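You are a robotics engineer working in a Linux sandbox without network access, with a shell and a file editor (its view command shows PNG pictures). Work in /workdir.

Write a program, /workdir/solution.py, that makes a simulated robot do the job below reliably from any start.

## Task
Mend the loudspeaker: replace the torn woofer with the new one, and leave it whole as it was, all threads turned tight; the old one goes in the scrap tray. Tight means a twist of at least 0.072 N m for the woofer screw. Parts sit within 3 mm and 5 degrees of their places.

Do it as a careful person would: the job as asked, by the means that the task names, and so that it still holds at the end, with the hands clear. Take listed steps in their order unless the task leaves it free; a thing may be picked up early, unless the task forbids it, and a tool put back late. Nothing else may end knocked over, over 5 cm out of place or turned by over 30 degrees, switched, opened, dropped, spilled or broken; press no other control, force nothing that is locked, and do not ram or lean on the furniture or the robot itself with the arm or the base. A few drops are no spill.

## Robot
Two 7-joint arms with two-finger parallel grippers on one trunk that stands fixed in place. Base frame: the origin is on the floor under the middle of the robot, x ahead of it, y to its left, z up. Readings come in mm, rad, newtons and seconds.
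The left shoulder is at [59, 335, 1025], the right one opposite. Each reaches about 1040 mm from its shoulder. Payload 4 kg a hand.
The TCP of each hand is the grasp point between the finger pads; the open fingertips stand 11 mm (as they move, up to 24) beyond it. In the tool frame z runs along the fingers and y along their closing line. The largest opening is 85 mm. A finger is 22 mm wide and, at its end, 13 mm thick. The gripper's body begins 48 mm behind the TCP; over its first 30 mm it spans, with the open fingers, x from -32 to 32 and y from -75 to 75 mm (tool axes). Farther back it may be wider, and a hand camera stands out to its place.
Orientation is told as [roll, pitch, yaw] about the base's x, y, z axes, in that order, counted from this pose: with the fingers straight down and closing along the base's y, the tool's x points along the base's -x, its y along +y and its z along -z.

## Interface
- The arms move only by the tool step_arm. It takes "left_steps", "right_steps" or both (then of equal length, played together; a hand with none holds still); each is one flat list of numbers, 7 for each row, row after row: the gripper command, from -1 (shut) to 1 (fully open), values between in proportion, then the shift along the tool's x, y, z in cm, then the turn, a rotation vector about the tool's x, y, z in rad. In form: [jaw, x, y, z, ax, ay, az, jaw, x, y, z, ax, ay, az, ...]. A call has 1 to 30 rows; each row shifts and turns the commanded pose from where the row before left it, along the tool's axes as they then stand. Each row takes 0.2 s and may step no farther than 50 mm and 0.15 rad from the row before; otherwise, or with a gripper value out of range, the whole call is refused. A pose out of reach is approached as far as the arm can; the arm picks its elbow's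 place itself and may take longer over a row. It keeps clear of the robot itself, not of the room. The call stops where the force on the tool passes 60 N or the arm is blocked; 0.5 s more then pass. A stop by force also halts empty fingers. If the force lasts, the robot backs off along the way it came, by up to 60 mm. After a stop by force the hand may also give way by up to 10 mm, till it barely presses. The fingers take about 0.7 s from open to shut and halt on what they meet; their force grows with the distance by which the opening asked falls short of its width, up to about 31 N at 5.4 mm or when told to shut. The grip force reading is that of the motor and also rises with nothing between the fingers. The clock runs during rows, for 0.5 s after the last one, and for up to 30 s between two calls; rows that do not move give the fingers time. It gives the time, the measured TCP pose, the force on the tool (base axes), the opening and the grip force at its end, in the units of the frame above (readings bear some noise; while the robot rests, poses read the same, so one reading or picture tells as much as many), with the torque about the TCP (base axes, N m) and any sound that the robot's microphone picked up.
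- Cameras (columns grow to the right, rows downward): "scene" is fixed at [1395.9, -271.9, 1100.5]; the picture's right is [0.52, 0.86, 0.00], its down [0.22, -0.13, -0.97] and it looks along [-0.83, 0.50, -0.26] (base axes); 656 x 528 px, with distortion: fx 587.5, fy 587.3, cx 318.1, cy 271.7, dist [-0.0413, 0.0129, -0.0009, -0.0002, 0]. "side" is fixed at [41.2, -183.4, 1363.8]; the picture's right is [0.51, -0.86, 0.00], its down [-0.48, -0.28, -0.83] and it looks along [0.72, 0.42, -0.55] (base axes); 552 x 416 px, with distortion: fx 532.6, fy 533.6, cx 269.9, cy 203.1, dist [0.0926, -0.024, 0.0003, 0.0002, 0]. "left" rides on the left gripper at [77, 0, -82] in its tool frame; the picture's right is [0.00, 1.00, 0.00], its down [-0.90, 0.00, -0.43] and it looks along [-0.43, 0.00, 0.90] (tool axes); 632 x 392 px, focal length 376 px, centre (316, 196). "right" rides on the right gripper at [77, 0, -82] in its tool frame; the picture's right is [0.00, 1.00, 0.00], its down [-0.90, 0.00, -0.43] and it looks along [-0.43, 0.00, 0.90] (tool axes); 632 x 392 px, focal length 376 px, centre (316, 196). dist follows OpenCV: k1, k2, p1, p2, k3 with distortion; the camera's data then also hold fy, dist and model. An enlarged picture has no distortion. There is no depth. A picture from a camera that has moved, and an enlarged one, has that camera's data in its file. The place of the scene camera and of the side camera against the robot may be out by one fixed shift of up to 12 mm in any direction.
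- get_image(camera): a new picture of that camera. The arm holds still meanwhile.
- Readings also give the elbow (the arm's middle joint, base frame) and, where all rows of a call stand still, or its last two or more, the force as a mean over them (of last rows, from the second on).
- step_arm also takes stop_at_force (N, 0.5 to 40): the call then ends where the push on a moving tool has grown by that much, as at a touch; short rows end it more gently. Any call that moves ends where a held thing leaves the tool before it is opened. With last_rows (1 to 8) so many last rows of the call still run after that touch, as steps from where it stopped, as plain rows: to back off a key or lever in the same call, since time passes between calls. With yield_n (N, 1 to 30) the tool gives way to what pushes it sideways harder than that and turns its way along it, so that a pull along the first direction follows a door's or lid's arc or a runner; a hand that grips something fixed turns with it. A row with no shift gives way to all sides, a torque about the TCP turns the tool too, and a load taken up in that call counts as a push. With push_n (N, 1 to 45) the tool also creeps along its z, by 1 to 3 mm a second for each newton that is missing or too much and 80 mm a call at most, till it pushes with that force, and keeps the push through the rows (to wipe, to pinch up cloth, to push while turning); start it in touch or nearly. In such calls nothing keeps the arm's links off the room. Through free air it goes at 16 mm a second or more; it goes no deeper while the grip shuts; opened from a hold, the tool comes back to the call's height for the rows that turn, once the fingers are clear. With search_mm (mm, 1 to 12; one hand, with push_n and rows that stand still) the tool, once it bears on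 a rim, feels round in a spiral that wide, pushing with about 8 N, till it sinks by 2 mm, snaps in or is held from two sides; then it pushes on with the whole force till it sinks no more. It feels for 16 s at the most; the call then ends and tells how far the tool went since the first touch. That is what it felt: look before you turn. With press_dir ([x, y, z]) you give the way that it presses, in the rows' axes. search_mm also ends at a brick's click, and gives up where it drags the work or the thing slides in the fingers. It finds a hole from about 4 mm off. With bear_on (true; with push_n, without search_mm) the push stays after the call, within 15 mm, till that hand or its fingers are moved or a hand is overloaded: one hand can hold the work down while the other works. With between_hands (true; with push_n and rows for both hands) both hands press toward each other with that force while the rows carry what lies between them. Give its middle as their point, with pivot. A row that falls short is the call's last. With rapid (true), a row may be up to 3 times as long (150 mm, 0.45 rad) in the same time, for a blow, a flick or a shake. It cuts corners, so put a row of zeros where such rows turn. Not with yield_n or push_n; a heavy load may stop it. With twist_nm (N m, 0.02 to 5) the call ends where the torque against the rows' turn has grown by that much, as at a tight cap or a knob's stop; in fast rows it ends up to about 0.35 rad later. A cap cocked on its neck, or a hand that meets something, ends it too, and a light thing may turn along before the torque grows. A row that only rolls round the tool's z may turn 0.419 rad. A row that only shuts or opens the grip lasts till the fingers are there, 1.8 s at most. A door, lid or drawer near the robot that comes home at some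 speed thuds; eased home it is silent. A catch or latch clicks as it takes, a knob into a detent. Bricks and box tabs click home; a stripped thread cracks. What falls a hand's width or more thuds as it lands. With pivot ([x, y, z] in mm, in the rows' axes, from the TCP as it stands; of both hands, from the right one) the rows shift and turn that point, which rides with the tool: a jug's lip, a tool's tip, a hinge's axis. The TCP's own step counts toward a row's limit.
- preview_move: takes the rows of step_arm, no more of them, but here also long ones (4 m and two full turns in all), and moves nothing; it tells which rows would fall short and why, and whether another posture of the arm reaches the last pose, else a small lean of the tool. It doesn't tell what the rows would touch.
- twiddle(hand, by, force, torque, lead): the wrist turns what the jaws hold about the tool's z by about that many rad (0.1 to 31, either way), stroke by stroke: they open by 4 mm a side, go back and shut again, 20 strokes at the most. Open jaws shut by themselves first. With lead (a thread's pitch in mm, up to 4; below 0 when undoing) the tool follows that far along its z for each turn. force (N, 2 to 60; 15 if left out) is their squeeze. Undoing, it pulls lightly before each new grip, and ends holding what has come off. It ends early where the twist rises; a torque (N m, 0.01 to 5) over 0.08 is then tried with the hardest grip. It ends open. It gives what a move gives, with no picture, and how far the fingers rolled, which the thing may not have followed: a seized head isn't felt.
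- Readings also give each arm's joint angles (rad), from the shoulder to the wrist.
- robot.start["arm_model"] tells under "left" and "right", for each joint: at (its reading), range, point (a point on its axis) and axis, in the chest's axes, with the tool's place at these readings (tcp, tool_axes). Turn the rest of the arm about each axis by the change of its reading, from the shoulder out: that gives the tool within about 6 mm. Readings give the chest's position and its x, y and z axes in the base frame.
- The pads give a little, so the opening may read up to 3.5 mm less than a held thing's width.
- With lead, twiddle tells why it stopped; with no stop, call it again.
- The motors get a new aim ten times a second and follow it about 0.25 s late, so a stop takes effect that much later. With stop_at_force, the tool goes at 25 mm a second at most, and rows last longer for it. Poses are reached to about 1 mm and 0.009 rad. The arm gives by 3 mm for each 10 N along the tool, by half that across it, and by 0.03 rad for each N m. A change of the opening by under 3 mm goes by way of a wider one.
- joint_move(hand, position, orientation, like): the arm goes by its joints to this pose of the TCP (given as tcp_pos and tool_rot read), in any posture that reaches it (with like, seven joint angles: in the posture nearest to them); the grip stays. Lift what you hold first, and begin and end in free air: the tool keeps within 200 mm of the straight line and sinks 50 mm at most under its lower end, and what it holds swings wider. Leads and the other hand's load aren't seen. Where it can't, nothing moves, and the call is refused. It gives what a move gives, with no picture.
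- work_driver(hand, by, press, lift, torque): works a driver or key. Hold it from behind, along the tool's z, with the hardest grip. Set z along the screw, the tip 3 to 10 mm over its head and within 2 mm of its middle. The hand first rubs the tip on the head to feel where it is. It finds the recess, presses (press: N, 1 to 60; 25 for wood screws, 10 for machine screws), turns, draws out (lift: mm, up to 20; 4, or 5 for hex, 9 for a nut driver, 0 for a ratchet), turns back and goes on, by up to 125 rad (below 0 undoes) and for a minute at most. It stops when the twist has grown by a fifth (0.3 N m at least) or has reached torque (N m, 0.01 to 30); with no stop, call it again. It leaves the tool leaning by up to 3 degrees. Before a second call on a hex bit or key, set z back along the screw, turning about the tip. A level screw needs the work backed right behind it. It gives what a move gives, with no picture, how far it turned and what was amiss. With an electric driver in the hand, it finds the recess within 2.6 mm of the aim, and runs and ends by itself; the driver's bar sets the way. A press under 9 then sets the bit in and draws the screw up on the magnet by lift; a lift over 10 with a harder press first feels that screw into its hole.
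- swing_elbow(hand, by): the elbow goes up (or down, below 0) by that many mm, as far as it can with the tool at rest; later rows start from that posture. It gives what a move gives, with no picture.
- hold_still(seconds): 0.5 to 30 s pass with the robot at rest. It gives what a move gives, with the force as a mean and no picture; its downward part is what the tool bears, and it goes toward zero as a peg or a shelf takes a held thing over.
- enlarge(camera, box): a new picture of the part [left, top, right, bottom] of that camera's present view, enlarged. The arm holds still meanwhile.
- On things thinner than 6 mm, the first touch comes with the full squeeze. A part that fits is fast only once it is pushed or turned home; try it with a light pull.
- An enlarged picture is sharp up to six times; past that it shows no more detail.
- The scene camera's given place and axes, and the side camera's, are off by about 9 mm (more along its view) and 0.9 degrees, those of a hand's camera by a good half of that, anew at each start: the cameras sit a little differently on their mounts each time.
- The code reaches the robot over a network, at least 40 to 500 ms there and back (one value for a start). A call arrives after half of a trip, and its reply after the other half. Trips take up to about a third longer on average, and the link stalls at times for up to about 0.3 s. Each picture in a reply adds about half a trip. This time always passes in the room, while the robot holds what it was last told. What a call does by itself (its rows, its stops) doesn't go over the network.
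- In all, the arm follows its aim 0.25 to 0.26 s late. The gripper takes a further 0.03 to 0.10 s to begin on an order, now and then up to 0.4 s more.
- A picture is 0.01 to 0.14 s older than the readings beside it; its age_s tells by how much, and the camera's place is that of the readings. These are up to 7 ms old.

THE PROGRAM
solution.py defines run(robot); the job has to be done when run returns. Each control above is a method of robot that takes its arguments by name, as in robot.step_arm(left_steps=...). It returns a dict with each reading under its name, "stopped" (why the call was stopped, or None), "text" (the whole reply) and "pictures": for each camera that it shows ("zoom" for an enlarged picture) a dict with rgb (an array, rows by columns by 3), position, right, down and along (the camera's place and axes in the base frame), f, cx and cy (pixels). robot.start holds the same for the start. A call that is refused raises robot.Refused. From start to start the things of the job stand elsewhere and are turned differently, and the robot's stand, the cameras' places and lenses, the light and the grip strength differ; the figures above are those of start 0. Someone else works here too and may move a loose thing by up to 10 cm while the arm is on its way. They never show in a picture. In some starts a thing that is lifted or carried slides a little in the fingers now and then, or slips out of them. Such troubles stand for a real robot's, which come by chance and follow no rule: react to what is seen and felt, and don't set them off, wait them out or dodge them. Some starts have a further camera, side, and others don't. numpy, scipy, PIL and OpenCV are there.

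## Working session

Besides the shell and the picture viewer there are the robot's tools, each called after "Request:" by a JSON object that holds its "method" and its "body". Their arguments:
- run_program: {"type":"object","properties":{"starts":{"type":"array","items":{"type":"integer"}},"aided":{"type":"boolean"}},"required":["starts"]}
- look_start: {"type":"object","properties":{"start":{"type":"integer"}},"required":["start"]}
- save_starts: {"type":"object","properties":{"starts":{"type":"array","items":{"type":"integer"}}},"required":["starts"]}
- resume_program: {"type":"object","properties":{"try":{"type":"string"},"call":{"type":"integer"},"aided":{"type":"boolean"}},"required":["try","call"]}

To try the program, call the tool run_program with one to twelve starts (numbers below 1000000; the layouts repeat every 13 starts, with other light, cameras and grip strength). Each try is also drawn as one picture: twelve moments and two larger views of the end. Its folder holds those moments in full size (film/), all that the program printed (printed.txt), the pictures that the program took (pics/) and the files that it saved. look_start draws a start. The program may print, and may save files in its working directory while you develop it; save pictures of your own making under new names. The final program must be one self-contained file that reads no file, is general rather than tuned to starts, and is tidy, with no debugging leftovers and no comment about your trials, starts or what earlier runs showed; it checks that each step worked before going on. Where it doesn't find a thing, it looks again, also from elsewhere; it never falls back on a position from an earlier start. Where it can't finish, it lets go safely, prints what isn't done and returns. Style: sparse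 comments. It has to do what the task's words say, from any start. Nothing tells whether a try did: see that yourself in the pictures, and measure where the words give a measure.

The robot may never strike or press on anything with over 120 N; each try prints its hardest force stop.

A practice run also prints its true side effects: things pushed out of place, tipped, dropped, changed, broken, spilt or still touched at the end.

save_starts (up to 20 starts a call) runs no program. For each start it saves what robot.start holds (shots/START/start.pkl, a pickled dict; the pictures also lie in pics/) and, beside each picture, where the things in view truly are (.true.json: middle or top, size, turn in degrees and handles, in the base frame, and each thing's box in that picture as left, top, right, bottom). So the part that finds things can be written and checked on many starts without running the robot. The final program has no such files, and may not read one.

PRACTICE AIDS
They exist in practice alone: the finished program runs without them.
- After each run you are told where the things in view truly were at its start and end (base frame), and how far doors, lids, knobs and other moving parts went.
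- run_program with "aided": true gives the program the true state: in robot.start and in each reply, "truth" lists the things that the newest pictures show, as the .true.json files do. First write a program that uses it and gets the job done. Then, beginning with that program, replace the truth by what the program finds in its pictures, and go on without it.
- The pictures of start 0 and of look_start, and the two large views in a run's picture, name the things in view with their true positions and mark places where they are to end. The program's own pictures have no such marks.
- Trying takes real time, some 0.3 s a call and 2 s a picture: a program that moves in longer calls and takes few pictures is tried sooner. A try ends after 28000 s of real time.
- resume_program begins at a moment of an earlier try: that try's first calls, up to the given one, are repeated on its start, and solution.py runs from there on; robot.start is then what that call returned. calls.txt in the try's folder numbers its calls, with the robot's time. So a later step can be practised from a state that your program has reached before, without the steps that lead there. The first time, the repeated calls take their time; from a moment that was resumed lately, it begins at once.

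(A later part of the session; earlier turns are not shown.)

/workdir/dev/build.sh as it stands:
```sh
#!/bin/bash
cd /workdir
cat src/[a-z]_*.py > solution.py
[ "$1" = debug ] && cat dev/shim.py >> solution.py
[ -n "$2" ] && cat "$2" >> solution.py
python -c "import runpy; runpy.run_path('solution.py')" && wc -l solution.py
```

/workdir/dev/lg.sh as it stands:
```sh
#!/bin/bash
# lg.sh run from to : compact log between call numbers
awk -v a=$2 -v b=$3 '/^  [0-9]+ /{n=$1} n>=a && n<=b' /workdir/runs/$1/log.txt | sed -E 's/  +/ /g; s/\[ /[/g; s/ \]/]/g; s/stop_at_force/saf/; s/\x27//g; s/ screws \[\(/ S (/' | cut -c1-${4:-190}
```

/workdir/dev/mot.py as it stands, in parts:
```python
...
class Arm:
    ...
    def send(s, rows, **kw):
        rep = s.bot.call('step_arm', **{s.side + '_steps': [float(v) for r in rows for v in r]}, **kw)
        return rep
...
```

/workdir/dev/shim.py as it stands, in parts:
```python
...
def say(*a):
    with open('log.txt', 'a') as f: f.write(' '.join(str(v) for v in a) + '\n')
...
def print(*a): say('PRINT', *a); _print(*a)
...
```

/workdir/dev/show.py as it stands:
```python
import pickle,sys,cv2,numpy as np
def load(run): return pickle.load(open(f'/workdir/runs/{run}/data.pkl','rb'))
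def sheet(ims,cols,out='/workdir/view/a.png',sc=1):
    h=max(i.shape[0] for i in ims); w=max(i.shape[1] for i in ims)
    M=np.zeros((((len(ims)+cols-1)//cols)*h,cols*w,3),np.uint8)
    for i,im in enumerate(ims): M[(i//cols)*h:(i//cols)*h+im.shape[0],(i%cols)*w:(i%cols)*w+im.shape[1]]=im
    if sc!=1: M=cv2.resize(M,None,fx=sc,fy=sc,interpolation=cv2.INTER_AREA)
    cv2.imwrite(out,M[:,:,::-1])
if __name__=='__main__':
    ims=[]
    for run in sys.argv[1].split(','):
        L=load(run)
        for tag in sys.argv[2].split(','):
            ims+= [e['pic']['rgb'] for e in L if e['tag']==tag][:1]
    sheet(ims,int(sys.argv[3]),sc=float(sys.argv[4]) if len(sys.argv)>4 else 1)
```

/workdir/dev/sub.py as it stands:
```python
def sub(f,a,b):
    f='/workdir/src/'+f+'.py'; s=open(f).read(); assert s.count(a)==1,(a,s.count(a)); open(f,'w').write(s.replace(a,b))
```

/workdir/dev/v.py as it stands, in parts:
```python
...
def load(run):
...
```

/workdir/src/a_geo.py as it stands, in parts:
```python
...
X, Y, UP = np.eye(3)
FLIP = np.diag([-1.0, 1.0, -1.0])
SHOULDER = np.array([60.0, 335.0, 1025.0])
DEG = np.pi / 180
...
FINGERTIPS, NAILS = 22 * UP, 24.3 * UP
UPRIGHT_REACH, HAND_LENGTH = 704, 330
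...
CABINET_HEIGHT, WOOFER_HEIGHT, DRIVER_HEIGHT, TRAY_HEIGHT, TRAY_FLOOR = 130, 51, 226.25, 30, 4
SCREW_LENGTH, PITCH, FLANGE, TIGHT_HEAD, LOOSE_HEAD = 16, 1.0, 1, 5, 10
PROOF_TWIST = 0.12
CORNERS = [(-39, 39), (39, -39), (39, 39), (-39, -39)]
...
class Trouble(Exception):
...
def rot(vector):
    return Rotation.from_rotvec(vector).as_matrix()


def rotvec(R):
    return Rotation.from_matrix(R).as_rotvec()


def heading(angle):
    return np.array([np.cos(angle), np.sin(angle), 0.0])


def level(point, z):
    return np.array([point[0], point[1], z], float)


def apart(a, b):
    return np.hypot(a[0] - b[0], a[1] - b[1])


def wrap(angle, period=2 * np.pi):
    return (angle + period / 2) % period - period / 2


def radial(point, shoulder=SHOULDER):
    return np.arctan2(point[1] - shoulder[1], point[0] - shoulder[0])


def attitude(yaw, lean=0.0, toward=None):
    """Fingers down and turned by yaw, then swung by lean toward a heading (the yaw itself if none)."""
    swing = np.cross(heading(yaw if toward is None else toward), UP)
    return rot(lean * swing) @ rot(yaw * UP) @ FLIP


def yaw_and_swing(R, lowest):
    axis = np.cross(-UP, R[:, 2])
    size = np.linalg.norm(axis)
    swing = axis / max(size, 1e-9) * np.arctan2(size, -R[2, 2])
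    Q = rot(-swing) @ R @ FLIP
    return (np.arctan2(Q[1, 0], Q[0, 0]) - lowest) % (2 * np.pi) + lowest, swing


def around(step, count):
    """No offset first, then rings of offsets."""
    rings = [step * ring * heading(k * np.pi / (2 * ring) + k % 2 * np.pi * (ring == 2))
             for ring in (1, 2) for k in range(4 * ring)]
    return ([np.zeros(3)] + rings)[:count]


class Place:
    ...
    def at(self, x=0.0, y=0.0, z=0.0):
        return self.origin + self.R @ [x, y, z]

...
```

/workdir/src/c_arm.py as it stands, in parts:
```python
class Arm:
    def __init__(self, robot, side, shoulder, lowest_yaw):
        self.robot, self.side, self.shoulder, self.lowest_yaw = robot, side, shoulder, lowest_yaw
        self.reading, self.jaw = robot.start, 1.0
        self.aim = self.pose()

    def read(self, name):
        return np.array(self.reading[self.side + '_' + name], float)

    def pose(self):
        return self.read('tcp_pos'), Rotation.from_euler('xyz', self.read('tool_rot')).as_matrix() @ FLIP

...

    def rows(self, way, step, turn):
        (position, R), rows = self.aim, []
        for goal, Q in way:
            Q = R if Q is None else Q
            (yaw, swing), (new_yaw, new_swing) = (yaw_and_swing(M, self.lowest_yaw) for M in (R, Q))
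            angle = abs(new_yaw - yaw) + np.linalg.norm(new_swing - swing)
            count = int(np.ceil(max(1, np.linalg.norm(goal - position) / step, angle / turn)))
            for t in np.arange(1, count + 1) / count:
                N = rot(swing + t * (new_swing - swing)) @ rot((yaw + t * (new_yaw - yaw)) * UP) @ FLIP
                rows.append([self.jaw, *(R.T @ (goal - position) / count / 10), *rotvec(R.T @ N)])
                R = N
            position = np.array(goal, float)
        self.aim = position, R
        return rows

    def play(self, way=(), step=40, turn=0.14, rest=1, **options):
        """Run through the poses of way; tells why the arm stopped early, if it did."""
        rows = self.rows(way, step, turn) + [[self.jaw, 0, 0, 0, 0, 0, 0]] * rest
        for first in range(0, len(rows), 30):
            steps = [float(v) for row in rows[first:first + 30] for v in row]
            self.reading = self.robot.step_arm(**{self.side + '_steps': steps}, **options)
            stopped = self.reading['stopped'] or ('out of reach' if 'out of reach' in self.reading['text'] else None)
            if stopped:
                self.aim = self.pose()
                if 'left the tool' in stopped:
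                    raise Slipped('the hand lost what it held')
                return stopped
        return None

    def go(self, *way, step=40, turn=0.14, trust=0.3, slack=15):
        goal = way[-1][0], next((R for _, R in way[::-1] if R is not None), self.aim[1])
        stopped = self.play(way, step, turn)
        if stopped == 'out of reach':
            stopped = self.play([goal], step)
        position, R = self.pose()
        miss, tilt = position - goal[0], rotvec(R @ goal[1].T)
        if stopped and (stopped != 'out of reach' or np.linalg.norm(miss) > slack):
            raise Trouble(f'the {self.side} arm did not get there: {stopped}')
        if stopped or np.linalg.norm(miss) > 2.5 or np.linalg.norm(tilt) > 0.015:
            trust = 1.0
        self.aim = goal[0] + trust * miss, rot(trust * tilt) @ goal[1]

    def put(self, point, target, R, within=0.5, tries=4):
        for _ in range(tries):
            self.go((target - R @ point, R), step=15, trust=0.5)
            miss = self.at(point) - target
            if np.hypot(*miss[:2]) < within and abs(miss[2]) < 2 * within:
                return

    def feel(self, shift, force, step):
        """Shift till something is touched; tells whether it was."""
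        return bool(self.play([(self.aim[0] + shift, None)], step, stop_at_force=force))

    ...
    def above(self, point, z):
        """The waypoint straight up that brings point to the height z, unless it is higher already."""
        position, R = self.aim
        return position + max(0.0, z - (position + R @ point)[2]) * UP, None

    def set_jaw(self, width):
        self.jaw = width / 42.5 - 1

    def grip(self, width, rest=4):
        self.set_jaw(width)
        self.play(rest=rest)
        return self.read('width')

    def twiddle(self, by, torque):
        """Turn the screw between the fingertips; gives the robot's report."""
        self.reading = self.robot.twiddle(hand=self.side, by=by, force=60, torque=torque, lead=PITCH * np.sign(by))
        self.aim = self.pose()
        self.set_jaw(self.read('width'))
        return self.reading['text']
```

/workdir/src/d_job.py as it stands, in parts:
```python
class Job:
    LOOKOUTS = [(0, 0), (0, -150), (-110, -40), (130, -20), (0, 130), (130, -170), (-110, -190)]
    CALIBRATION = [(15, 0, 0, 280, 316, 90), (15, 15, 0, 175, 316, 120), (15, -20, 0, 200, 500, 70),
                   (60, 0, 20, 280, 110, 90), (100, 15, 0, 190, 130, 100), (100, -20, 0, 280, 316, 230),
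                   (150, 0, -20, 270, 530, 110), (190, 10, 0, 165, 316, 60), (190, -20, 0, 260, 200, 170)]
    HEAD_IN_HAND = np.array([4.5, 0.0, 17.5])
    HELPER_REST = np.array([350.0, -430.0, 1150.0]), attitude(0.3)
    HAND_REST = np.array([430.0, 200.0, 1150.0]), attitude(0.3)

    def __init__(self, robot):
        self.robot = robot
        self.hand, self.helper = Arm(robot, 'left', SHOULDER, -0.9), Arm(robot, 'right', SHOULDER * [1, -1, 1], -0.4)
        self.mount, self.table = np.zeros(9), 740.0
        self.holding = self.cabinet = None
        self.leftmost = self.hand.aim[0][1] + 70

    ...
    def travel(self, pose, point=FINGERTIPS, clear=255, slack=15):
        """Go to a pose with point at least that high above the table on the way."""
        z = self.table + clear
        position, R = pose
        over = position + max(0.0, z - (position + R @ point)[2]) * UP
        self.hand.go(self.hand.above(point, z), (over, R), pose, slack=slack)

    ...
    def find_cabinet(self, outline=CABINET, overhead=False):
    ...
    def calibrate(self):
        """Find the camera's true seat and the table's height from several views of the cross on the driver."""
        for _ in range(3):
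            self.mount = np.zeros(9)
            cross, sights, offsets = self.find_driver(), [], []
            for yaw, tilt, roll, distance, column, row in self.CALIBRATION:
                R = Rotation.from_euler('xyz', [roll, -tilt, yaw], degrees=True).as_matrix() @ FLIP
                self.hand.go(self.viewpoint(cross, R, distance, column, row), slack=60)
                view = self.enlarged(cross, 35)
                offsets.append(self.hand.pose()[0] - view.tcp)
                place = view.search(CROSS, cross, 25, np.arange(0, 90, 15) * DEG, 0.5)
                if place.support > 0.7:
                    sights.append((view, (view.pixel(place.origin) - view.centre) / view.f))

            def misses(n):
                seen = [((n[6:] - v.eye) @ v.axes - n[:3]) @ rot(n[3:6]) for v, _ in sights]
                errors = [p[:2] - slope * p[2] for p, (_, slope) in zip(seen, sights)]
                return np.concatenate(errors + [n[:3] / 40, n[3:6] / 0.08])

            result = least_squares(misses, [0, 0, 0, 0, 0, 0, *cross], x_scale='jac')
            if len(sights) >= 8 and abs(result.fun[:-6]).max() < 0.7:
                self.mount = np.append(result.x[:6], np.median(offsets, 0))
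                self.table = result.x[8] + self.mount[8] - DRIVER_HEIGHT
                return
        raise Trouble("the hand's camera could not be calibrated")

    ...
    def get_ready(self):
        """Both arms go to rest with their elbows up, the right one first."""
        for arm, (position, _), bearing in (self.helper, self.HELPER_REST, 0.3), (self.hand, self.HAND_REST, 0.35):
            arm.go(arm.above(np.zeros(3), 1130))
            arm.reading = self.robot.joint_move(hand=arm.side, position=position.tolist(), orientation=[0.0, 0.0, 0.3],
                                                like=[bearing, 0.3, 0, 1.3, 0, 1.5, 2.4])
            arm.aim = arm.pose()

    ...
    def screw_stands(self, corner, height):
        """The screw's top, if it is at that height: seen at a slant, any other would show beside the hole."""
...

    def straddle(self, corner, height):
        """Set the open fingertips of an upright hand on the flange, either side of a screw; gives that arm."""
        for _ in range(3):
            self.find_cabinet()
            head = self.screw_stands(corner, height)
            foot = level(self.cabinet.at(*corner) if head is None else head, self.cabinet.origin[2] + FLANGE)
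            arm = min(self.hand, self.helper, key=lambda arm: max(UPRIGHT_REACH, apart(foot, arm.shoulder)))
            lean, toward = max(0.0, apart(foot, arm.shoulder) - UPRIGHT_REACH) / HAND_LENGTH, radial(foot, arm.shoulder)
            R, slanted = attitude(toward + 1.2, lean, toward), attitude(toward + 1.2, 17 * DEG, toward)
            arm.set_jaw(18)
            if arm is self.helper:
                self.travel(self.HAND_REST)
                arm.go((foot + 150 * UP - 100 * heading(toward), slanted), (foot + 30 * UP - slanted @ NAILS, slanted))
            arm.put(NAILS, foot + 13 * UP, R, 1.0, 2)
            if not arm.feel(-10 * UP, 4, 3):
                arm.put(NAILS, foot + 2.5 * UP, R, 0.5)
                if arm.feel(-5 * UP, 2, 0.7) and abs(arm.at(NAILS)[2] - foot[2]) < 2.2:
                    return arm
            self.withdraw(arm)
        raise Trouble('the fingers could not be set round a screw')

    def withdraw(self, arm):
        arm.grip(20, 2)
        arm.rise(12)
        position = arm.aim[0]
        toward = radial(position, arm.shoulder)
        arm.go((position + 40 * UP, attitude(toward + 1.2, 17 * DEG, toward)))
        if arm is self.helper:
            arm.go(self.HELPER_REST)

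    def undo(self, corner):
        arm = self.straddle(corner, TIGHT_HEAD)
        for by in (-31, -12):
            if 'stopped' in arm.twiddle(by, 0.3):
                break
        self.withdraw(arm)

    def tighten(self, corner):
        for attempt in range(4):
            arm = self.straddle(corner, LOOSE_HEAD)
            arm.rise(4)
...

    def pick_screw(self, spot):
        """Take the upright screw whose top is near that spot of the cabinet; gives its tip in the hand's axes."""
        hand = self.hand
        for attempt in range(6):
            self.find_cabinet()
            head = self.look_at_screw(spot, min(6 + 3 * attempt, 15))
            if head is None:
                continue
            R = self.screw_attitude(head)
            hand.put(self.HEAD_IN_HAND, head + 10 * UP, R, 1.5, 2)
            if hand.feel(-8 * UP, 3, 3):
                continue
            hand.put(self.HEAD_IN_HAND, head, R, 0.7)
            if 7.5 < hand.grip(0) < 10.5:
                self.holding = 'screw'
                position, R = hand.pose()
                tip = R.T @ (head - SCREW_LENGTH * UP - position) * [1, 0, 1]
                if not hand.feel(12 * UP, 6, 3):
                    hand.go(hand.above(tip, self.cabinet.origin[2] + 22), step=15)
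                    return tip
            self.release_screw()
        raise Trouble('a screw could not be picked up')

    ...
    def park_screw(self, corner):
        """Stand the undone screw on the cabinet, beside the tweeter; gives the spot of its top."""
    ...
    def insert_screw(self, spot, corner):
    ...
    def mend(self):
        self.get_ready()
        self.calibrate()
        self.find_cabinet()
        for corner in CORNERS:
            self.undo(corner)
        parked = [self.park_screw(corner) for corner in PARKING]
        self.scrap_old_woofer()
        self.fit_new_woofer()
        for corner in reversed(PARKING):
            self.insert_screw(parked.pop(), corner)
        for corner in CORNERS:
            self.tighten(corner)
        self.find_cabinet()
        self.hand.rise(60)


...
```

```bash
cd /workdir && dev/lg.sh 029_start75 1 5 300; python - <<'E'
import pickle,numpy as np,glob
exec(open('/workdir/dev/v.py').read())
for r in ('029_start75','029_start76','029_start67','029_start0'):
    d=load(r); e=d[-1]['read']; print(e['right_joint angles'], e['right_tcp_pos'], e['right_tool_rot'], e['right_elbow'], e['left_joint angles'])
s=pickle.load(open(sorted(glob.glob('shots/*/start.pkl'))[0],'rb'))
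for side in ('left','right'):
    print(side,[j['range'] for j in s['arm_model'][side]['joints']] if 'joints' in s['arm_model'][side] else s['arm_model'][side])
E
```

```text
 1 1 get_ready r 4 [491.2 -235.7 1131.] F [0.3 0. 0.5] Tz -0.01 w 85.2 j 1.20 2.53 
 2 8 get_ready r 0 {hand: right, position: [350.0, -430.0, 1150.0], orientation: [0.0, 0.0, 0.3], like: [0.3, 0.3, 0, 1.3, 0, 1.5, 2.4]} [350. -430.1 1150.1] F [-0.1 -0.8 0.7] Tz 0.0 w 85.2 j 1.57 3.06 
 3 9 get_ready l 2 [425.6 171. 1129.7] F [0.2 0.7 -0.4] Tz 0.02 w 85.2 j 1.35 2.66 
 4 10 get_ready l 0 {hand: left, position: [430.0, 200.0, 1150.0], orientation: [0.0, 0.0, 0.3], like: [0.35, 0.3, 0, 1.3, 0, 1.5, 2.4]} [430.2 199.6 1150.2] F [-1.6 1.1 0.4] Tz 0.0 w 85.2 j 1.31 2.48 
 5 12 calibrate/find_driver/scan l 7 [404.4 192.2 1175.2] F [0. 0.4 0.1] Tz 0.01 w 85.2 j 1.07 2.69 
[1.566, -0.56, 1.122, 1.571, 0.518, 1.801, 3.058] [350.2, -430.1, 1150.1] [-0.003, -0.003, 0.298] [65.2, -549.8, 1383.0] [0.482, 0.986, -0.374, 0.806, 0.522, 1.168, 2.372]
[1.569, -0.559, 1.129, 1.571, 0.515, 1.799, 3.065] [350.0, -430.0, 1149.5] [-0.002, 0.0, 0.3] [67.8, -547.0, 1385.6] [0.438, 0.979, -0.394, 0.848, 0.543, 1.148, 2.363]
[1.573, -0.564, 1.127, 1.567, 0.517, 1.805, 3.056] [350.0, -430.1, 1150.2] [0.002, 0.0, 0.297] [69.7, -550.4, 1385.5] [0.401, 0.916, -0.449, 0.986, 0.593, 1.101, 2.295]
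[1.569, -0.564, 1.124, 1.571, 0.517, 1.803, 3.06] [350.0, -429.9, 1150.1] [0.0, -0.002, 0.301] [72.1, -548.8, 1385.6] [0.188, 0.881, -0.496, 1.072, 0.639, 1.08, 2.246]
left {'at': [-0.17837, 0.18797, -0.28065, 1.47637, 0.05271, 1.48423, 3.03984], 'range': [[-3.05433, 3.05433], [-2.19911, 2.19911], [-3.05433, 3.05433], [0.03491, 2.53073], [-3.05433, 3.05433], [-2.04204, 2.04204], [-3.05433, 3.05433]], 'point': [[60.0, 330.0, -128.4], [59.0, 335.3, 0.0], [96.6, 348.5, 206.7], [134.7, 349.2, 413.7], [340.6, 321.7, 396.1], [445.6, 310.8, 386.9], [445.6, 310.7, 219.5]], 'axis': [[0.0, 0.0, -1.0], [-0.1775, 0.9841, 0.0], [0.1839, 0.0332, 0.9824], [0.0973, 0.9939, -0.0518], [0.9911, -0.1015, -0.0861], [0.102, 0.9948, 0.0008], [0.0004, 0.0007, -1.0]], 'slides': [False, False, False, False, False, False, False], 'tcp': [445.7, 310.8, 77.4], 'tool_axes': [[-1.0, 0.0004, -0.0004], [0.0004, 1.0, 0.0007], [0.0004, 0.0007, -1.0]]}
right {'at': [0.08849, 0.32201, -0.55484, 1.35699, 0.1679, 1.50901, 2.51118], 'range': [[-3.05433, 3.05433], [-2.19911, 2.19911], [-3.05433, 3.05433], [0.03491, 2.53073], [-3.05433, 3.05433], [-2.04204, 2.04204], [-3.05433, 3.05433]], 'point': [[60.0, -330.0, -128.4], [60.5, -335.4, 0.0], [127.4, -335.8, 199.6], [190.0, -324.8, 400.2], [354.5, -197.1, 388.4], [439.8, -134.6, 381.9], [439.7, -134.5, 214.4]], 'axis': [[0.0, 0.0, 1.0], [-0.0883, 0.9961, 0.0], [-0.3153, -0.028, -0.9486], [-0.5728, 0.8026, 0.1667], [-0.8063, -0.5883, 0.0616], [-0.5894, 0.8079, -0.0001], [-0.0001, 0.0, 1.0]], 'slides': [False, False, False, False, False, False, False], 'tcp': [439.7, -134.5, 72.4], 'tool_axes': [[-1.0, 0.0001, -0.0001], [0.0001, 1.0, 0.0], [0.0001, 0.0, -1.0]]}
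```

```bash
cd /workdir && python - <<'E'
exec(open('dev/sub.py').read())
p='src/c_arm.py'; s=open(p).read()
i=s.index('    def twiddle(self')
s=s[:i]+'''    def regrip(self, pose):
        """Open, roll to that pose and shut again; tells whether a screw's head is between the fingers."""
        self.set_jaw(16)
        rows = self.still(1) + self.rows([pose], 40, ROLL)
        self.set_jaw(0)
        return not self.send(rows + self.still(1)) and 7.5 < self.read('width') < 10.5

    def twist(self, pose, turn):
        """Roll to that pose; tells whether the twist of a tight screw came up on the way."""
        return 'torque' in (self.play([pose], turn=turn, rest=0, twist_nm=PROOF_TWIST) or '')


'''
open(p,'w').write(s)
sub('c_arm','''    def __init__(self, robot, side, shoulder, lowest_yaw):
        self.robot, self.side, self.shoulder, self.lowest_yaw = robot, side, shoulder, lowest_yaw
        self.reading, self.jaw = robot.start, 1.0
''','''    """One arm. sense is the way round that its wrist can turn the hand from pointing away from the shoulder."""

    def __init__(self, robot, side, sense):
        self.robot, self.side, self.sense, self.shoulder = robot, side, sense, SHOULDER * [1, sense, 1]
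        self.reading, self.jaw = robot.start, 1.0
''')
sub('c_arm','''    def rows(self, way, step, turn):
''','''    def outward(self, point, turn, lean):
        """The attitude at point that leans away from the shoulder, turned by so much the way the wrist can."""
        toward = radial(point, self.shoulder)
        return attitude(toward + self.sense * turn, lean, toward)

    def yaw_and_swing(self, position, R):
        axis = np.cross(-UP, R[:, 2])
        size = np.linalg.norm(axis)
        swing = axis / max(size, 1e-9) * np.arctan2(size, -R[2, 2])
        Q = rot(-swing) @ R @ FLIP
        middle = radial(position, self.shoulder) + self.sense * 2.6
        return middle + wrap(np.arctan2(Q[1, 0], Q[0, 0]) - middle), swing

    def still(self, count):
        return [[self.jaw, 0, 0, 0, 0, 0, 0]] * count

    def rows(self, way, step, turn):
''')
sub('c_arm',"(yaw_and_swing(M, self.lowest_yaw) for M in (R, Q))","self.yaw_and_swing(position, R), self.yaw_and_swing(goal, Q)")
sub('c_arm','''    def play(self, way=(), step=40, turn=0.14, rest=1, **options):
        """Run through the poses of way; tells why the arm stopped early, if it did."""
        rows = self.rows(way, step, turn) + [[self.jaw, 0, 0, 0, 0, 0, 0]] * rest
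''','''    def send(self, rows, **options):
        """Tells why the arm stopped early, if it did."""
''')
sub('c_arm','''    def go(self, *way''','''    def play(self, way=(), step=40, turn=0.14, rest=1, **options):
        return self.send(self.rows(way, step, turn) + self.still(rest), **options)

    def go(self, *way''')
p='src/a_geo.py'; s=open(p).read()
i=s.index('def yaw_and_swing'); j=s.index('def around')
s=s[:i]+s[j:]
s=s.replace("PROOF_TWIST = 0.12","PROOF_TWIST, STROKE, ROLL = 0.11, 4.8, 0.41").replace("16, 1.0, 1, 5, 10","16, 0.7, 1, 5, 10")
open(p,'w').write(s)

p='src/d_job.py'; s=open(p).read()
i=s.index('    def straddle(self'); j=s.index('    def pick_screw')
s=s[:i]+'''    def straddle(self, corner, height):
        """Set the open fingertips of an upright hand on the flange, either side of a screw.

        Gives that arm and the poses between which a stroke rolls it, the lower one first.
        """
        for _ in range(3):
            self.find_cabinet()
            head = self.screw_stands(corner, height)
            foot = level(self.cabinet.at(*corner) if head is None else head, self.cabinet.origin[2] + FLANGE)
            arm = min(self.hand, self.helper, key=lambda arm: max(UPRIGHT_REACH, apart(foot, arm.shoulder)))
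            lean = max(0.0, apart(foot, arm.shoulder) - UPRIGHT_REACH) / HAND_LENGTH
            low, high = (arm.outward(foot, 3.1 - arm.sense * side * STROKE / 2, lean) for side in (1, -1))
            R, slanted = arm.outward(foot, 3.1 - STROKE / 2, lean), arm.outward(foot, 0.7, 17 * DEG)
            arm.set_jaw(18)
            if arm is self.helper:
                self.travel(self.HAND_REST)
                arm.go((foot + 150 * UP - 100 * heading(radial(foot, arm.shoulder)), slanted),
                       (foot + 30 * UP - slanted @ NAILS, slanted))
            arm.put(NAILS, foot + 13 * UP, R, 1.0, 2)
            if not arm.feel(-10 * UP, 4, 3):
                arm.put(NAILS, foot + 2.5 * UP, R, 0.6)
                if arm.feel(-5 * UP, 2, 0.7) and abs(arm.at(NAILS)[2] - foot[2]) < 2.2:
                    position = level(foot - R @ NAILS, arm.pose()[0][2] + 0.1)
                    return arm, (position, low), (position - PITCH * STROKE / (2 * np.pi) * R[:, 2], high)
            self.withdraw(arm)
        raise Trouble('the fingers could not be set round a screw')

    def withdraw(self, arm):
        arm.grip(20, 2)
        position, R = arm.aim
        arm.go((position + 12 * UP, R), step=8)
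        arm.go((position + 12 * UP, arm.outward(position, 0.7, np.arccos(min(1.0, -R[2, 2])))), turn=0.14)
        arm.go((position + 45 * UP, arm.outward(position, 0.7, 17 * DEG)))
        if arm is self.helper:
            arm.go(self.HELPER_REST)

    def undo(self, corner, strokes):
        arm, low, high = self.straddle(corner, TIGHT_HEAD)
        for _ in range(strokes):
            if not arm.regrip(low):
                break
            arm.play([high], turn=ROLL, rest=0)
        self.withdraw(arm)

    def tighten(self, corner):
        """Run the screw down till the twist rises, then prove that twist in a slow stroke."""
        for _ in range(4):
            (arm, low, high), tight = self.straddle(corner, LOOSE_HEAD), False
            for _ in range(15):
                if not arm.regrip(high):
                    break
                if arm.twist(low, ROLL) and arm.regrip((low[0], low[1] @ rot(-0.6 * UP))):
                    tight = arm.twist(low, 0.03)
                    if tight:
                        break
            self.withdraw(arm)
            if tight and self.screw_stands(corner, TIGHT_HEAD) is not None:
                return
        raise Trouble('a screw did not come tight')

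'''+s[j:]
s=s.replace('self.undo(corner)','self.undo(corner, 11)')
s=s.replace("Arm(robot, 'left', SHOULDER, -0.9), Arm(robot, 'right', SHOULDER * [1, -1, 1], -0.4)","Arm(robot, 'left', 1), Arm(robot, 'right', -1)")
s=s.replace("HELPER_REST = np.array([350.0, -430.0, 1150.0]), attitude(0.3)","HELPER_REST = np.array([350.0, -430.0, 1150.0]), attitude(-1.0)")
s=s.replace('''        for arm, (position, _), bearing in (self.helper, self.HELPER_REST, 0.3), (self.hand, self.HAND_REST, 0.35):
            arm.go(arm.above(np.zeros(3), 1130))
            arm.reading = self.robot.joint_move(hand=arm.side, position=position.tolist(), orientation=[0.0, 0.0, 0.3],
                                                like=[bearing, 0.3, 0, 1.3, 0, 1.5, 2.4])
''','''        for arm, (position, R) in (self.helper, self.HELPER_REST), (self.hand, self.HAND_REST):
            arm.go(arm.above(np.zeros(3), 1130))
            like = [-arm.sense * radial(position, arm.shoulder), 0.3, 0, 1.3, 0, 1.5, 2.4]
            arm.reading = self.robot.joint_move(hand=arm.side, position=position.tolist(), like=like,
                                                orientation=rotvec(R @ FLIP).tolist())
''')
s=s.replace("""                R = Rotation.from_euler('xyz', [roll, -tilt, yaw], degrees=True).as_matrix() @ FLIP
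""","""                R = rot((radial(cross) + 0.35 + yaw * DEG) * UP) @ rot(-tilt * DEG * Y) @ rot(roll * DEG * X) @ FLIP
""")
open(p,'w').write(s)
E
cat > dev/x1.py <<'E'

def mend(s):
    s.get_ready(); s.calibrate(); s.find_cabinet(); hand = s.hand
    def torque(arm):
        t = []
        for k in range(5): arm.play(rest=1); t.append(arm.read('torque')[2])
        say('# TORQUE %.3f' % np.mean(t), arm.read('gripper_force'))
    corner = (39, -39)
    s.undo(corner, 11)
    say('# loose', s.screw_stands(corner, LOOSE_HEAD))
    spot = s.park_screw(corner)
    s.insert_screw(spot, corner)
    s.tighten(corner)
    arm, (p, R), high = s.straddle(corner, TIGHT_HEAD)
    arm.regrip((p + 0.4 * UP, R @ rot(-0.6 * UP))); torque(arm)
    for k in range(1, 3):
        arm.play([(p + 0.4 * UP, R @ rot((0.3 * k - 0.6) * UP))], turn=0.03); torque(arm)
    s.withdraw(arm)
    s.screw_stands(corner, TIGHT_HEAD)
Job.mend = mend
E
dev/build.sh debug dev/x1.py
```

```text
932 solution.py
```

```bash
cd /workdir && python - <<'E'
s=open('dev/x1.py').read()
s=s.replace("    s.get_ready(); s.calibrate()","""    s.get_ready()
    for sh, t in ((0, 0.001), (0, 0.005), (0, 0.02), (0, 0.06), (0.1, 0), (1.0, 0)):
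        try: s.robot.step_arm(left_steps=[1, sh, 0, 0, t, 0, -0.41, 1, 0,0,0,0,0,0.41, 1, -sh, 0, 0, -t, 0, 0]); say('# accepted', sh, t)
        except s.robot.Refused as e: say('# refused', sh, t, e)
    s.get_ready(); s.calibrate()""")
open('dev/x1.py','w').write(s)
E
dev/build.sh debug dev/x1.py
```

```text
936 solution.py
```

Request:
{"method": "run_program", "body": {"starts": [68,71,75,76,67,0], "aided": true}}

```text
start 68: the program ran to its end; ended at 500 s after 187 calls; force stops 0; side effects: none; picture: runs/030_start68/film.png
truly, at the start (base frame, mm): spare loudspeaker middle [682.0, 142.0, 806.0], turned 0.0 degrees; new woofer middle [503.0, 65.0, 773.0], turned -152.0 degrees; woofer screw middle [643.0, 63.0, 867.0], turned 0.0 degrees; woofer screw middle [643.0, 141.0, 867.0], turned 0.0 degrees; woofer screw middle [721.0, 63.0, 867.0], turned 0.0 degrees; woofer screw middle [721.0, 141.0, 867.0], turned 0.0 degrees; torn woofer middle [682.0, 102.0, 853.0], turned 0.0 degrees; scrap tray top [885.0, 75.0, 744.0], turned 0.0 degrees; electric cross screwdriver middle [439.0, 231.0, 899.0], turned 22.0 degrees; cross screwdriver middle [517.0, 261.0, 841.0], turned 22.0 degrees; way bar (green end pushed in: it drives in; red: o middle [438.0, 236.0, 848.0], slid to -5.0 (shut -5.0, open 5.0); electric cross screwdriver shaft middle [439.0, 231.0, 795.0], turned to -0.0 degrees (shut 0.0, open 360.0); tool block middle [479.0, 246.0, 775.0], turned 22.0 degrees
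truly, at the end (base frame, mm): spare loudspeaker middle [682.0, 142.0, 806.0], turned 0.0 degrees; new woofer middle [503.0, 65.0, 773.0], turned -152.0 degrees; woofer screw middle [643.0, 63.0, 867.0], turned 0.0 degrees; woofer screw middle [643.0, 141.0, 867.0], turned 0.0 degrees; woofer screw middle [721.0, 63.0, 867.0], turned 92.0 degrees; woofer screw middle [721.0, 141.0, 867.0], turned 0.0 degrees; torn woofer middle [682.0, 102.0, 853.0], turned 0.0 degrees; scrap tray top [885.0, 75.0, 744.0], turned 0.0 degrees; scrap tray middle [885.0, 75.0, 755.0], turned 0.0 degrees; cross screwdriver middle [517.0, 261.0, 841.0], turned 22.0 degrees; screw stand middle [904.0, 243.0, 746.0], turned 24.0 degrees; tool block middle [479.0, 246.0, 775.0], turned 22.0 degrees; electric cross screwdriver middle [439.0, 231.0, 899.0], turned 22.0 degrees; leaflet middle [826.0, 439.0, 873.0], turned 6.0 degrees
truly, parts that move: way bar (green end pushed in: it drives in; red: o slides from -5 (shut) to 5 (open) mm: -5 at the start, -5 to -5 on the way, -5 at the end; electric cross screwdriver shaft turns from 0 (shut) to 360 (open) degrees: -0 at the start, -0 to -0 on the way, -0 at the end
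not done: the hand lost what it held

start 71: the program ran to its end; ended at 458 s after 169 calls; force stops 0; side effects: none; picture: runs/030_start71/film.png
truly, at the start (base frame, mm): spare loudspeaker middle [639.0, 80.0, 806.0], turned 0.0 degrees; new woofer middle [441.0, 21.0, 773.0], turned -177.0 degrees; woofer screw middle [600.0, 1.0, 867.0], turned 0.0 degrees; woofer screw middle [600.0, 79.0, 867.0], turned 0.0 degrees; woofer screw middle [678.0, 1.0, 867.0], turned 0.0 degrees; woofer screw middle [678.0, 79.0, 867.0], turned 0.0 degrees; torn woofer middle [639.0, 40.0, 853.0], turned 0.0 degrees; scrap tray top [835.0, 25.0, 744.0], turned 0.0 degrees; electric cross screwdriver middle [379.0, 214.0, 899.0], turned -16.0 degrees; cross screwdriver middle [459.0, 191.0, 841.0], turned -16.0 degrees; way bar (green end pushed in: it drives in; red: o middle [380.0, 219.0, 848.0], slid to -5.0 (shut -5.0, open 5.0); electric cross screwdriver shaft middle [378.0, 214.0, 795.0], turned to -0.0 degrees (shut 0.0, open 360.0); tool block middle [419.0, 202.0, 775.0], turned -16.0 degrees
truly, at the end (base frame, mm): spare loudspeaker middle [639.0, 79.0, 806.0], turned 0.0 degrees; new woofer middle [441.0, 21.0, 773.0], turned -177.0 degrees; woofer screw middle [600.0, 0.0, 867.0], turned 0.0 degrees; woofer screw middle [600.0, 78.0, 867.0], turned 0.0 degrees; woofer screw middle [678.0, 0.0, 867.0], turned 125.0 degrees; woofer screw middle [678.0, 78.0, 867.0], turned 0.0 degrees; torn woofer middle [639.0, 39.0, 853.0], turned 0.0 degrees; scrap tray top [835.0, 25.0, 744.0], turned 0.0 degrees; scrap tray middle [835.0, 25.0, 755.0], turned 0.0 degrees; cross screwdriver middle [459.0, 191.0, 841.0], turned -16.0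 degrees; screw stand middle [828.0, 234.0, 746.0], turned 18.0 degrees; tool block middle [419.0, 202.0, 775.0], turned -16.0 degrees; electric cross screwdriver middle [379.0, 214.0, 899.0], turned -16.0 degrees; way bar (green end pushed in: it drives in; red: o middle [380.0, 219.0, 848.0], slid to -5.0 (shut -5.0, open 5.0); electric cross screwdriver shaft middle [378.0, 214.0, 795.0], turned to -0.0 degrees (shut 0.0, open 360.0); leaflet middle [731.0, 419.0, 873.0], turned -9.0 degrees
truly, parts that move: way bar (green end pushed in: it drives in; red: o slides from -5 (shut) to 5 (open) mm: -5 at the start, -5 to -5 on the way, -5 at the end; electric cross screwdriver shaft turns from 0 (shut) to 360 (open) degrees: -0 at the start, -0 to -0 on the way, -0 at the end
not done: the hand lost what it held

start 75: the program ran to its end; ended at 708 s after 241 calls; force stops 0; side effects: woofer screw3 is still touched; picture: runs/030_start75/film.png
truly, at the start (base frame, mm): spare loudspeaker middle [634.0, 25.0, 806.0], turned 10.0 degrees; new woofer middle [376.0, -28.0, 773.0], turned -70.0 degrees; woofer screw middle [610.0, -60.0, 867.0], turned 10.0 degrees; woofer screw middle [596.0, 17.0, 867.0], turned 10.0 degrees; woofer screw middle [687.0, -46.0, 867.0], turned 10.0 degrees; woofer screw middle [673.0, 31.0, 867.0], turned 10.0 degrees; torn woofer middle [641.0, -15.0, 853.0], turned 10.0 degrees; scrap tray top [835.0, -25.0, 744.0], turned 0.0 degrees; electric cross screwdriver middle [379.0, 178.0, 899.0], turned -16.0 degrees; cross screwdriver middle [459.0, 154.0, 841.0], turned -16.0 degrees; way bar (green end pushed in: it drives in; red: o middle [380.0, 183.0, 848.0], slid to -5.0 (shut -5.0, open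 5.0); electric cross screwdriver shaft middle [379.0, 178.0, 795.0], turned to -0.0 degrees (shut 0.0, open 360.0); tool block middle [419.0, 166.0, 775.0], turned -16.0 degrees
truly, at the end (base frame, mm): spare loudspeaker middle [634.0, 24.0, 806.0], turned 10.0 degrees; new woofer middle [376.0, -28.0, 773.0], turned -70.0 degrees; woofer screw middle [609.0, -60.0, 867.0], turned 10.0 degrees; woofer screw middle [596.0, 16.0, 867.0], turned 10.0 degrees; woofer screw middle [686.0, -47.0, 867.0], turned 95.0 degrees; woofer screw middle [672.0, 30.0, 867.0], turned 10.0 degrees; torn woofer middle [641.0, -15.0, 853.0], turned 10.0 degrees; scrap tray top [835.0, -25.0, 744.0], turned 0.0 degrees; scrap tray middle [835.0, -25.0, 755.0], turned 0.0 degrees; electric cross screwdriver middle [379.0, 178.0, 899.0], turned -16.0 degrees; screw stand middle [811.0, 141.0, 746.0], turned 19.0 degrees; cross screwdriver middle [459.0, 154.0, 841.0], turned -16.0 degrees; way bar (green end pushed in: it drives in; red: o middle [380.0, 183.0, 848.0], slid to -5.0 (shut -5.0, open 5.0); electric cross screwdriver shaft middle [379.0, 178.0, 795.0], turned to -0.0 degrees (shut 0.0, open 360.0); tool block middle [419.0, 166.0, 775.0], turned -16.0 degrees; leaflet middle [760.0, 357.0, 873.0], turned -4.0 degrees
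truly, parts that move: way bar (green end pushed in: it drives in; red: o slides from -5 (shut) to 5 (open) mm: -5 at the start, -5 to -5 on the way, -5 at the end; electric cross screwdriver shaft turns from 0 (shut) to 360 (open) degrees: -0 at the start, -0 to -0 on the way, -0 at the end
not done: the hand lost what it held

start 76: the program ran to its end; ended at 556 s after 231 calls; force stops 0; side effects: none; picture: runs/030_start76/film.png
truly, at the start (base frame, mm): spare loudspeaker middle [646.0, 46.0, 806.0], turned 6.0 degrees; new woofer middle [379.0, -31.0, 773.0], turned 40.0 degrees; woofer screw middle [615.0, -37.0, 867.0], turned 6.0 degrees; woofer screw middle [607.0, 41.0, 867.0], turned 6.0 degrees; woofer screw middle [693.0, -28.0, 867.0], turned 6.0 degrees; woofer screw middle [685.0, 49.0, 867.0], turned 6.0 degrees; torn woofer middle [650.0, 6.0, 853.0], turned 6.0 degrees; scrap tray top [835.0, 25.0, 744.0], turned 0.0 degrees; cross screwdriver middle [426.0, 144.0, 841.0], turned 25.0 degrees; electric cross screwdriver middle [350.0, 110.0, 899.0], turned 25.0 degrees; way bar (green end pushed in: it drives in; red: o middle [348.0, 114.0, 848.0], slid to -5.0 (shut -5.0, open 5.0); tool block middle [389.0, 127.0, 775.0], turned 25.0 degrees; electric cross screwdriver shaft middle [351.0, 109.0, 795.0], turned to -0.0 degrees (shut 0.0, open 360.0); leaflet middle [728.0, 390.0, 873.0], turned -18.0 degrees
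truly, at the end (base frame, mm): spare loudspeaker middle [645.0, 45.0, 806.0], turned 6.0 degrees; new woofer middle [379.0, -31.0, 773.0], turned 40.0 degrees; woofer screw middle [615.0, -37.0, 867.0], turned 6.0 degrees; woofer screw middle [607.0, 40.0, 867.0], turned 6.0 degrees; woofer screw middle [692.0, -29.0, 869.0], turned 176.0 degrees; woofer screw middle [684.0, 48.0, 867.0], turned 6.0 degrees; torn woofer middle [650.0, 6.0, 853.0], turned 6.0 degrees; scrap tray top [835.0, 25.0, 744.0], turned 0.0 degrees; scrap tray middle [835.0, 25.0, 755.0], turned 0.0 degrees; screw stand middle [859.0, 157.0, 746.0], turned 2.0 degrees; cross screwdriver middle [426.0, 144.0, 841.0], turned 25.0 degrees; tool block middle [389.0, 127.0, 775.0], turned 25.0 degrees; electric cross screwdriver middle [350.0, 110.0, 899.0], turned 25.0 degrees; way bar (green end pushed in: it drives in; red: o middle [348.0, 114.0, 848.0], slid to -5.0 (shut -5.0, open 5.0); electric cross screwdriver shaft middle [351.0, 109.0, 795.0], turned to -0.0 degrees (shut 0.0, open 360.0); leaflet middle [728.0, 390.0, 873.0], turned -18.0 degrees
truly, parts that move: way bar (green end pushed in: it drives in; red: o slides from -5 (shut) to 5 (open) mm: -5 at the start, -5 to -5 on the way, -5 at the end; electric cross screwdriver shaft turns from 0 (shut) to 360 (open) degrees: -0 at the start, -0 to -0 on the way, -0 at the end
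done

start 67: the program ran to its end; ended at 471 s after 190 calls; force stops 0; side effects: none; picture: runs/030_start67/film.png
truly, at the start (base frame, mm): spare loudspeaker middle [627.0, 62.0, 806.0], turned 3.0 degrees; new woofer middle [450.0, 13.0, 773.0], turned 150.0 degrees; woofer screw middle [593.0, -19.0, 867.0], turned 3.0 degrees; woofer screw middle [589.0, 59.0, 867.0], turned 3.0 degrees; woofer screw middle [671.0, -15.0, 867.0], turned 3.0 degrees; woofer screw middle [666.0, 63.0, 867.0], turned 3.0 degrees; torn woofer middle [630.0, 22.0, 853.0], turned 3.0 degrees; scrap tray top [835.0, 25.0, 744.0], turned 0.0 degrees; electric cross screwdriver middle [353.0, 166.0, 899.0], turned 34.0 degrees; cross screwdriver middle [423.0, 211.0, 841.0], turned 34.0 degrees; way bar (green end pushed in: it drives in; red: o middle [350.0, 169.0, 848.0], slid to -5.0 (shut -5.0, open 5.0); tool block middle [388.0, 188.0, 775.0], turned 34.0 degrees
truly, at the end (base frame, mm): spare loudspeaker middle [627.0, 62.0, 806.0], turned 3.0 degrees; new woofer middle [450.0, 13.0, 773.0], turned 150.0 degrees; woofer screw middle [593.0, -19.0, 867.0], turned 3.0 degrees; woofer screw middle [589.0, 59.0, 867.0], turned 3.0 degrees; woofer screw middle [671.0, -15.0, 867.0], turned 120.0 degrees; woofer screw middle [666.0, 63.0, 867.0], turned 3.0 degrees; torn woofer middle [630.0, 22.0, 853.0], turned 3.0 degrees; scrap tray top [835.0, 25.0, 744.0], turned 0.0 degrees; scrap tray middle [835.0, 25.0, 755.0], turned 0.0 degrees; screw stand middle [867.0, 182.0, 746.0], turned 4.0 degrees; cross screwdriver middle [423.0, 211.0, 841.0], turned 34.0 degrees; electric cross screwdriver middle [353.0, 166.0, 899.0], turned 34.0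 degrees; tool block middle [388.0, 188.0, 775.0], turned 34.0 degrees; leaflet middle [868.0, 351.0, 873.0], turned -7.0 degrees
truly, parts that move: way bar (green end pushed in: it drives in; red: o slides from -5 (shut) to 5 (open) mm: -5 at the start, -5 to -5 on the way, -5 at the end
done

start 0: the program ran to its end; ended at 517 s after 202 calls; force stops 0; side effects: none; picture: runs/030_start0/film.png
truly, at the start (base frame, mm): spare loudspeaker middle [666.0, 184.0, 806.0], turned 2.0 degrees; new woofer middle [462.0, 99.0, 773.0], turned -99.0 degrees; woofer screw middle [630.0, 104.0, 867.0], turned 2.0 degrees; woofer screw middle [627.0, 182.0, 867.0], turned 2.0 degrees; woofer screw middle [708.0, 106.0, 867.0], turned 2.0 degrees; woofer screw middle [705.0, 184.0, 867.0], turned 2.0 degrees; torn woofer middle [667.0, 144.0, 853.0], turned 2.0 degrees; scrap tray top [885.0, 125.0, 744.0], turned 0.0 degrees; electric cross screwdriver middle [426.0, 289.0, 899.0], turned -8.0 degrees; cross screwdriver middle [509.0, 276.0, 841.0], turned -8.0 degrees; way bar (green end pushed in: it drives in; red: o middle [427.0, 293.0, 848.0], slid to -5.0 (shut -5.0, open 5.0); electric cross screwdriver shaft middle [426.0, 288.0, 795.0], turned to -0.0 degrees (shut 0.0, open 360.0); tool block middle [468.0, 282.0, 775.0], turned -8.0 degrees
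truly, at the end (base frame, mm): spare loudspeaker middle [666.0, 184.0, 806.0], turned 2.0 degrees; new woofer middle [462.0, 99.0, 773.0], turned -99.0 degrees; woofer screw middle [629.0, 104.0, 867.0], turned 2.0 degrees; woofer screw middle [627.0, 182.0, 867.0], turned 2.0 degrees; woofer screw middle [707.0, 106.0, 867.0], turned 91.0 degrees; woofer screw middle [705.0, 184.0, 867.0], turned 2.0 degrees; torn woofer middle [667.0, 144.0, 853.0], turned 2.0 degrees; scrap tray top [885.0, 125.0, 744.0], turned 0.0 degrees; scrap tray middle [885.0, 125.0, 755.0], turned 0.0 degrees; cross screwdriver middle [509.0, 276.0, 841.0], turned -8.0 degrees; screw stand middle [831.0, 318.0, 746.0], turned 5.0 degrees; tool block middle [468.0, 282.0, 775.0], turned -8.0 degrees; electric cross screwdriver middle [426.0, 289.0, 899.0], turned -8.0 degrees; way bar (green end pushed in: it drives in; red: o middle [427.0, 293.0, 848.0], slid to -5.0 (shut -5.0, open 5.0); electric cross screwdriver shaft middle [426.0, 288.0, 795.0], turned to -0.0 degrees (shut 0.0, open 360.0); leaflet middle [777.0, 476.0, 873.0], turned 5.0 degrees
truly, parts that move: way bar (green end pushed in: it drives in; red: o slides from -5 (shut) to 5 (open) mm: -5 at the start, -5 to -5 on the way, -5 at the end; electric cross screwdriver shaft turns from 0 (shut) to 360 (open) degrees: -0 at the start, -0 to -0 on the way, -0 at the end
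not done: the hand lost what it held
```

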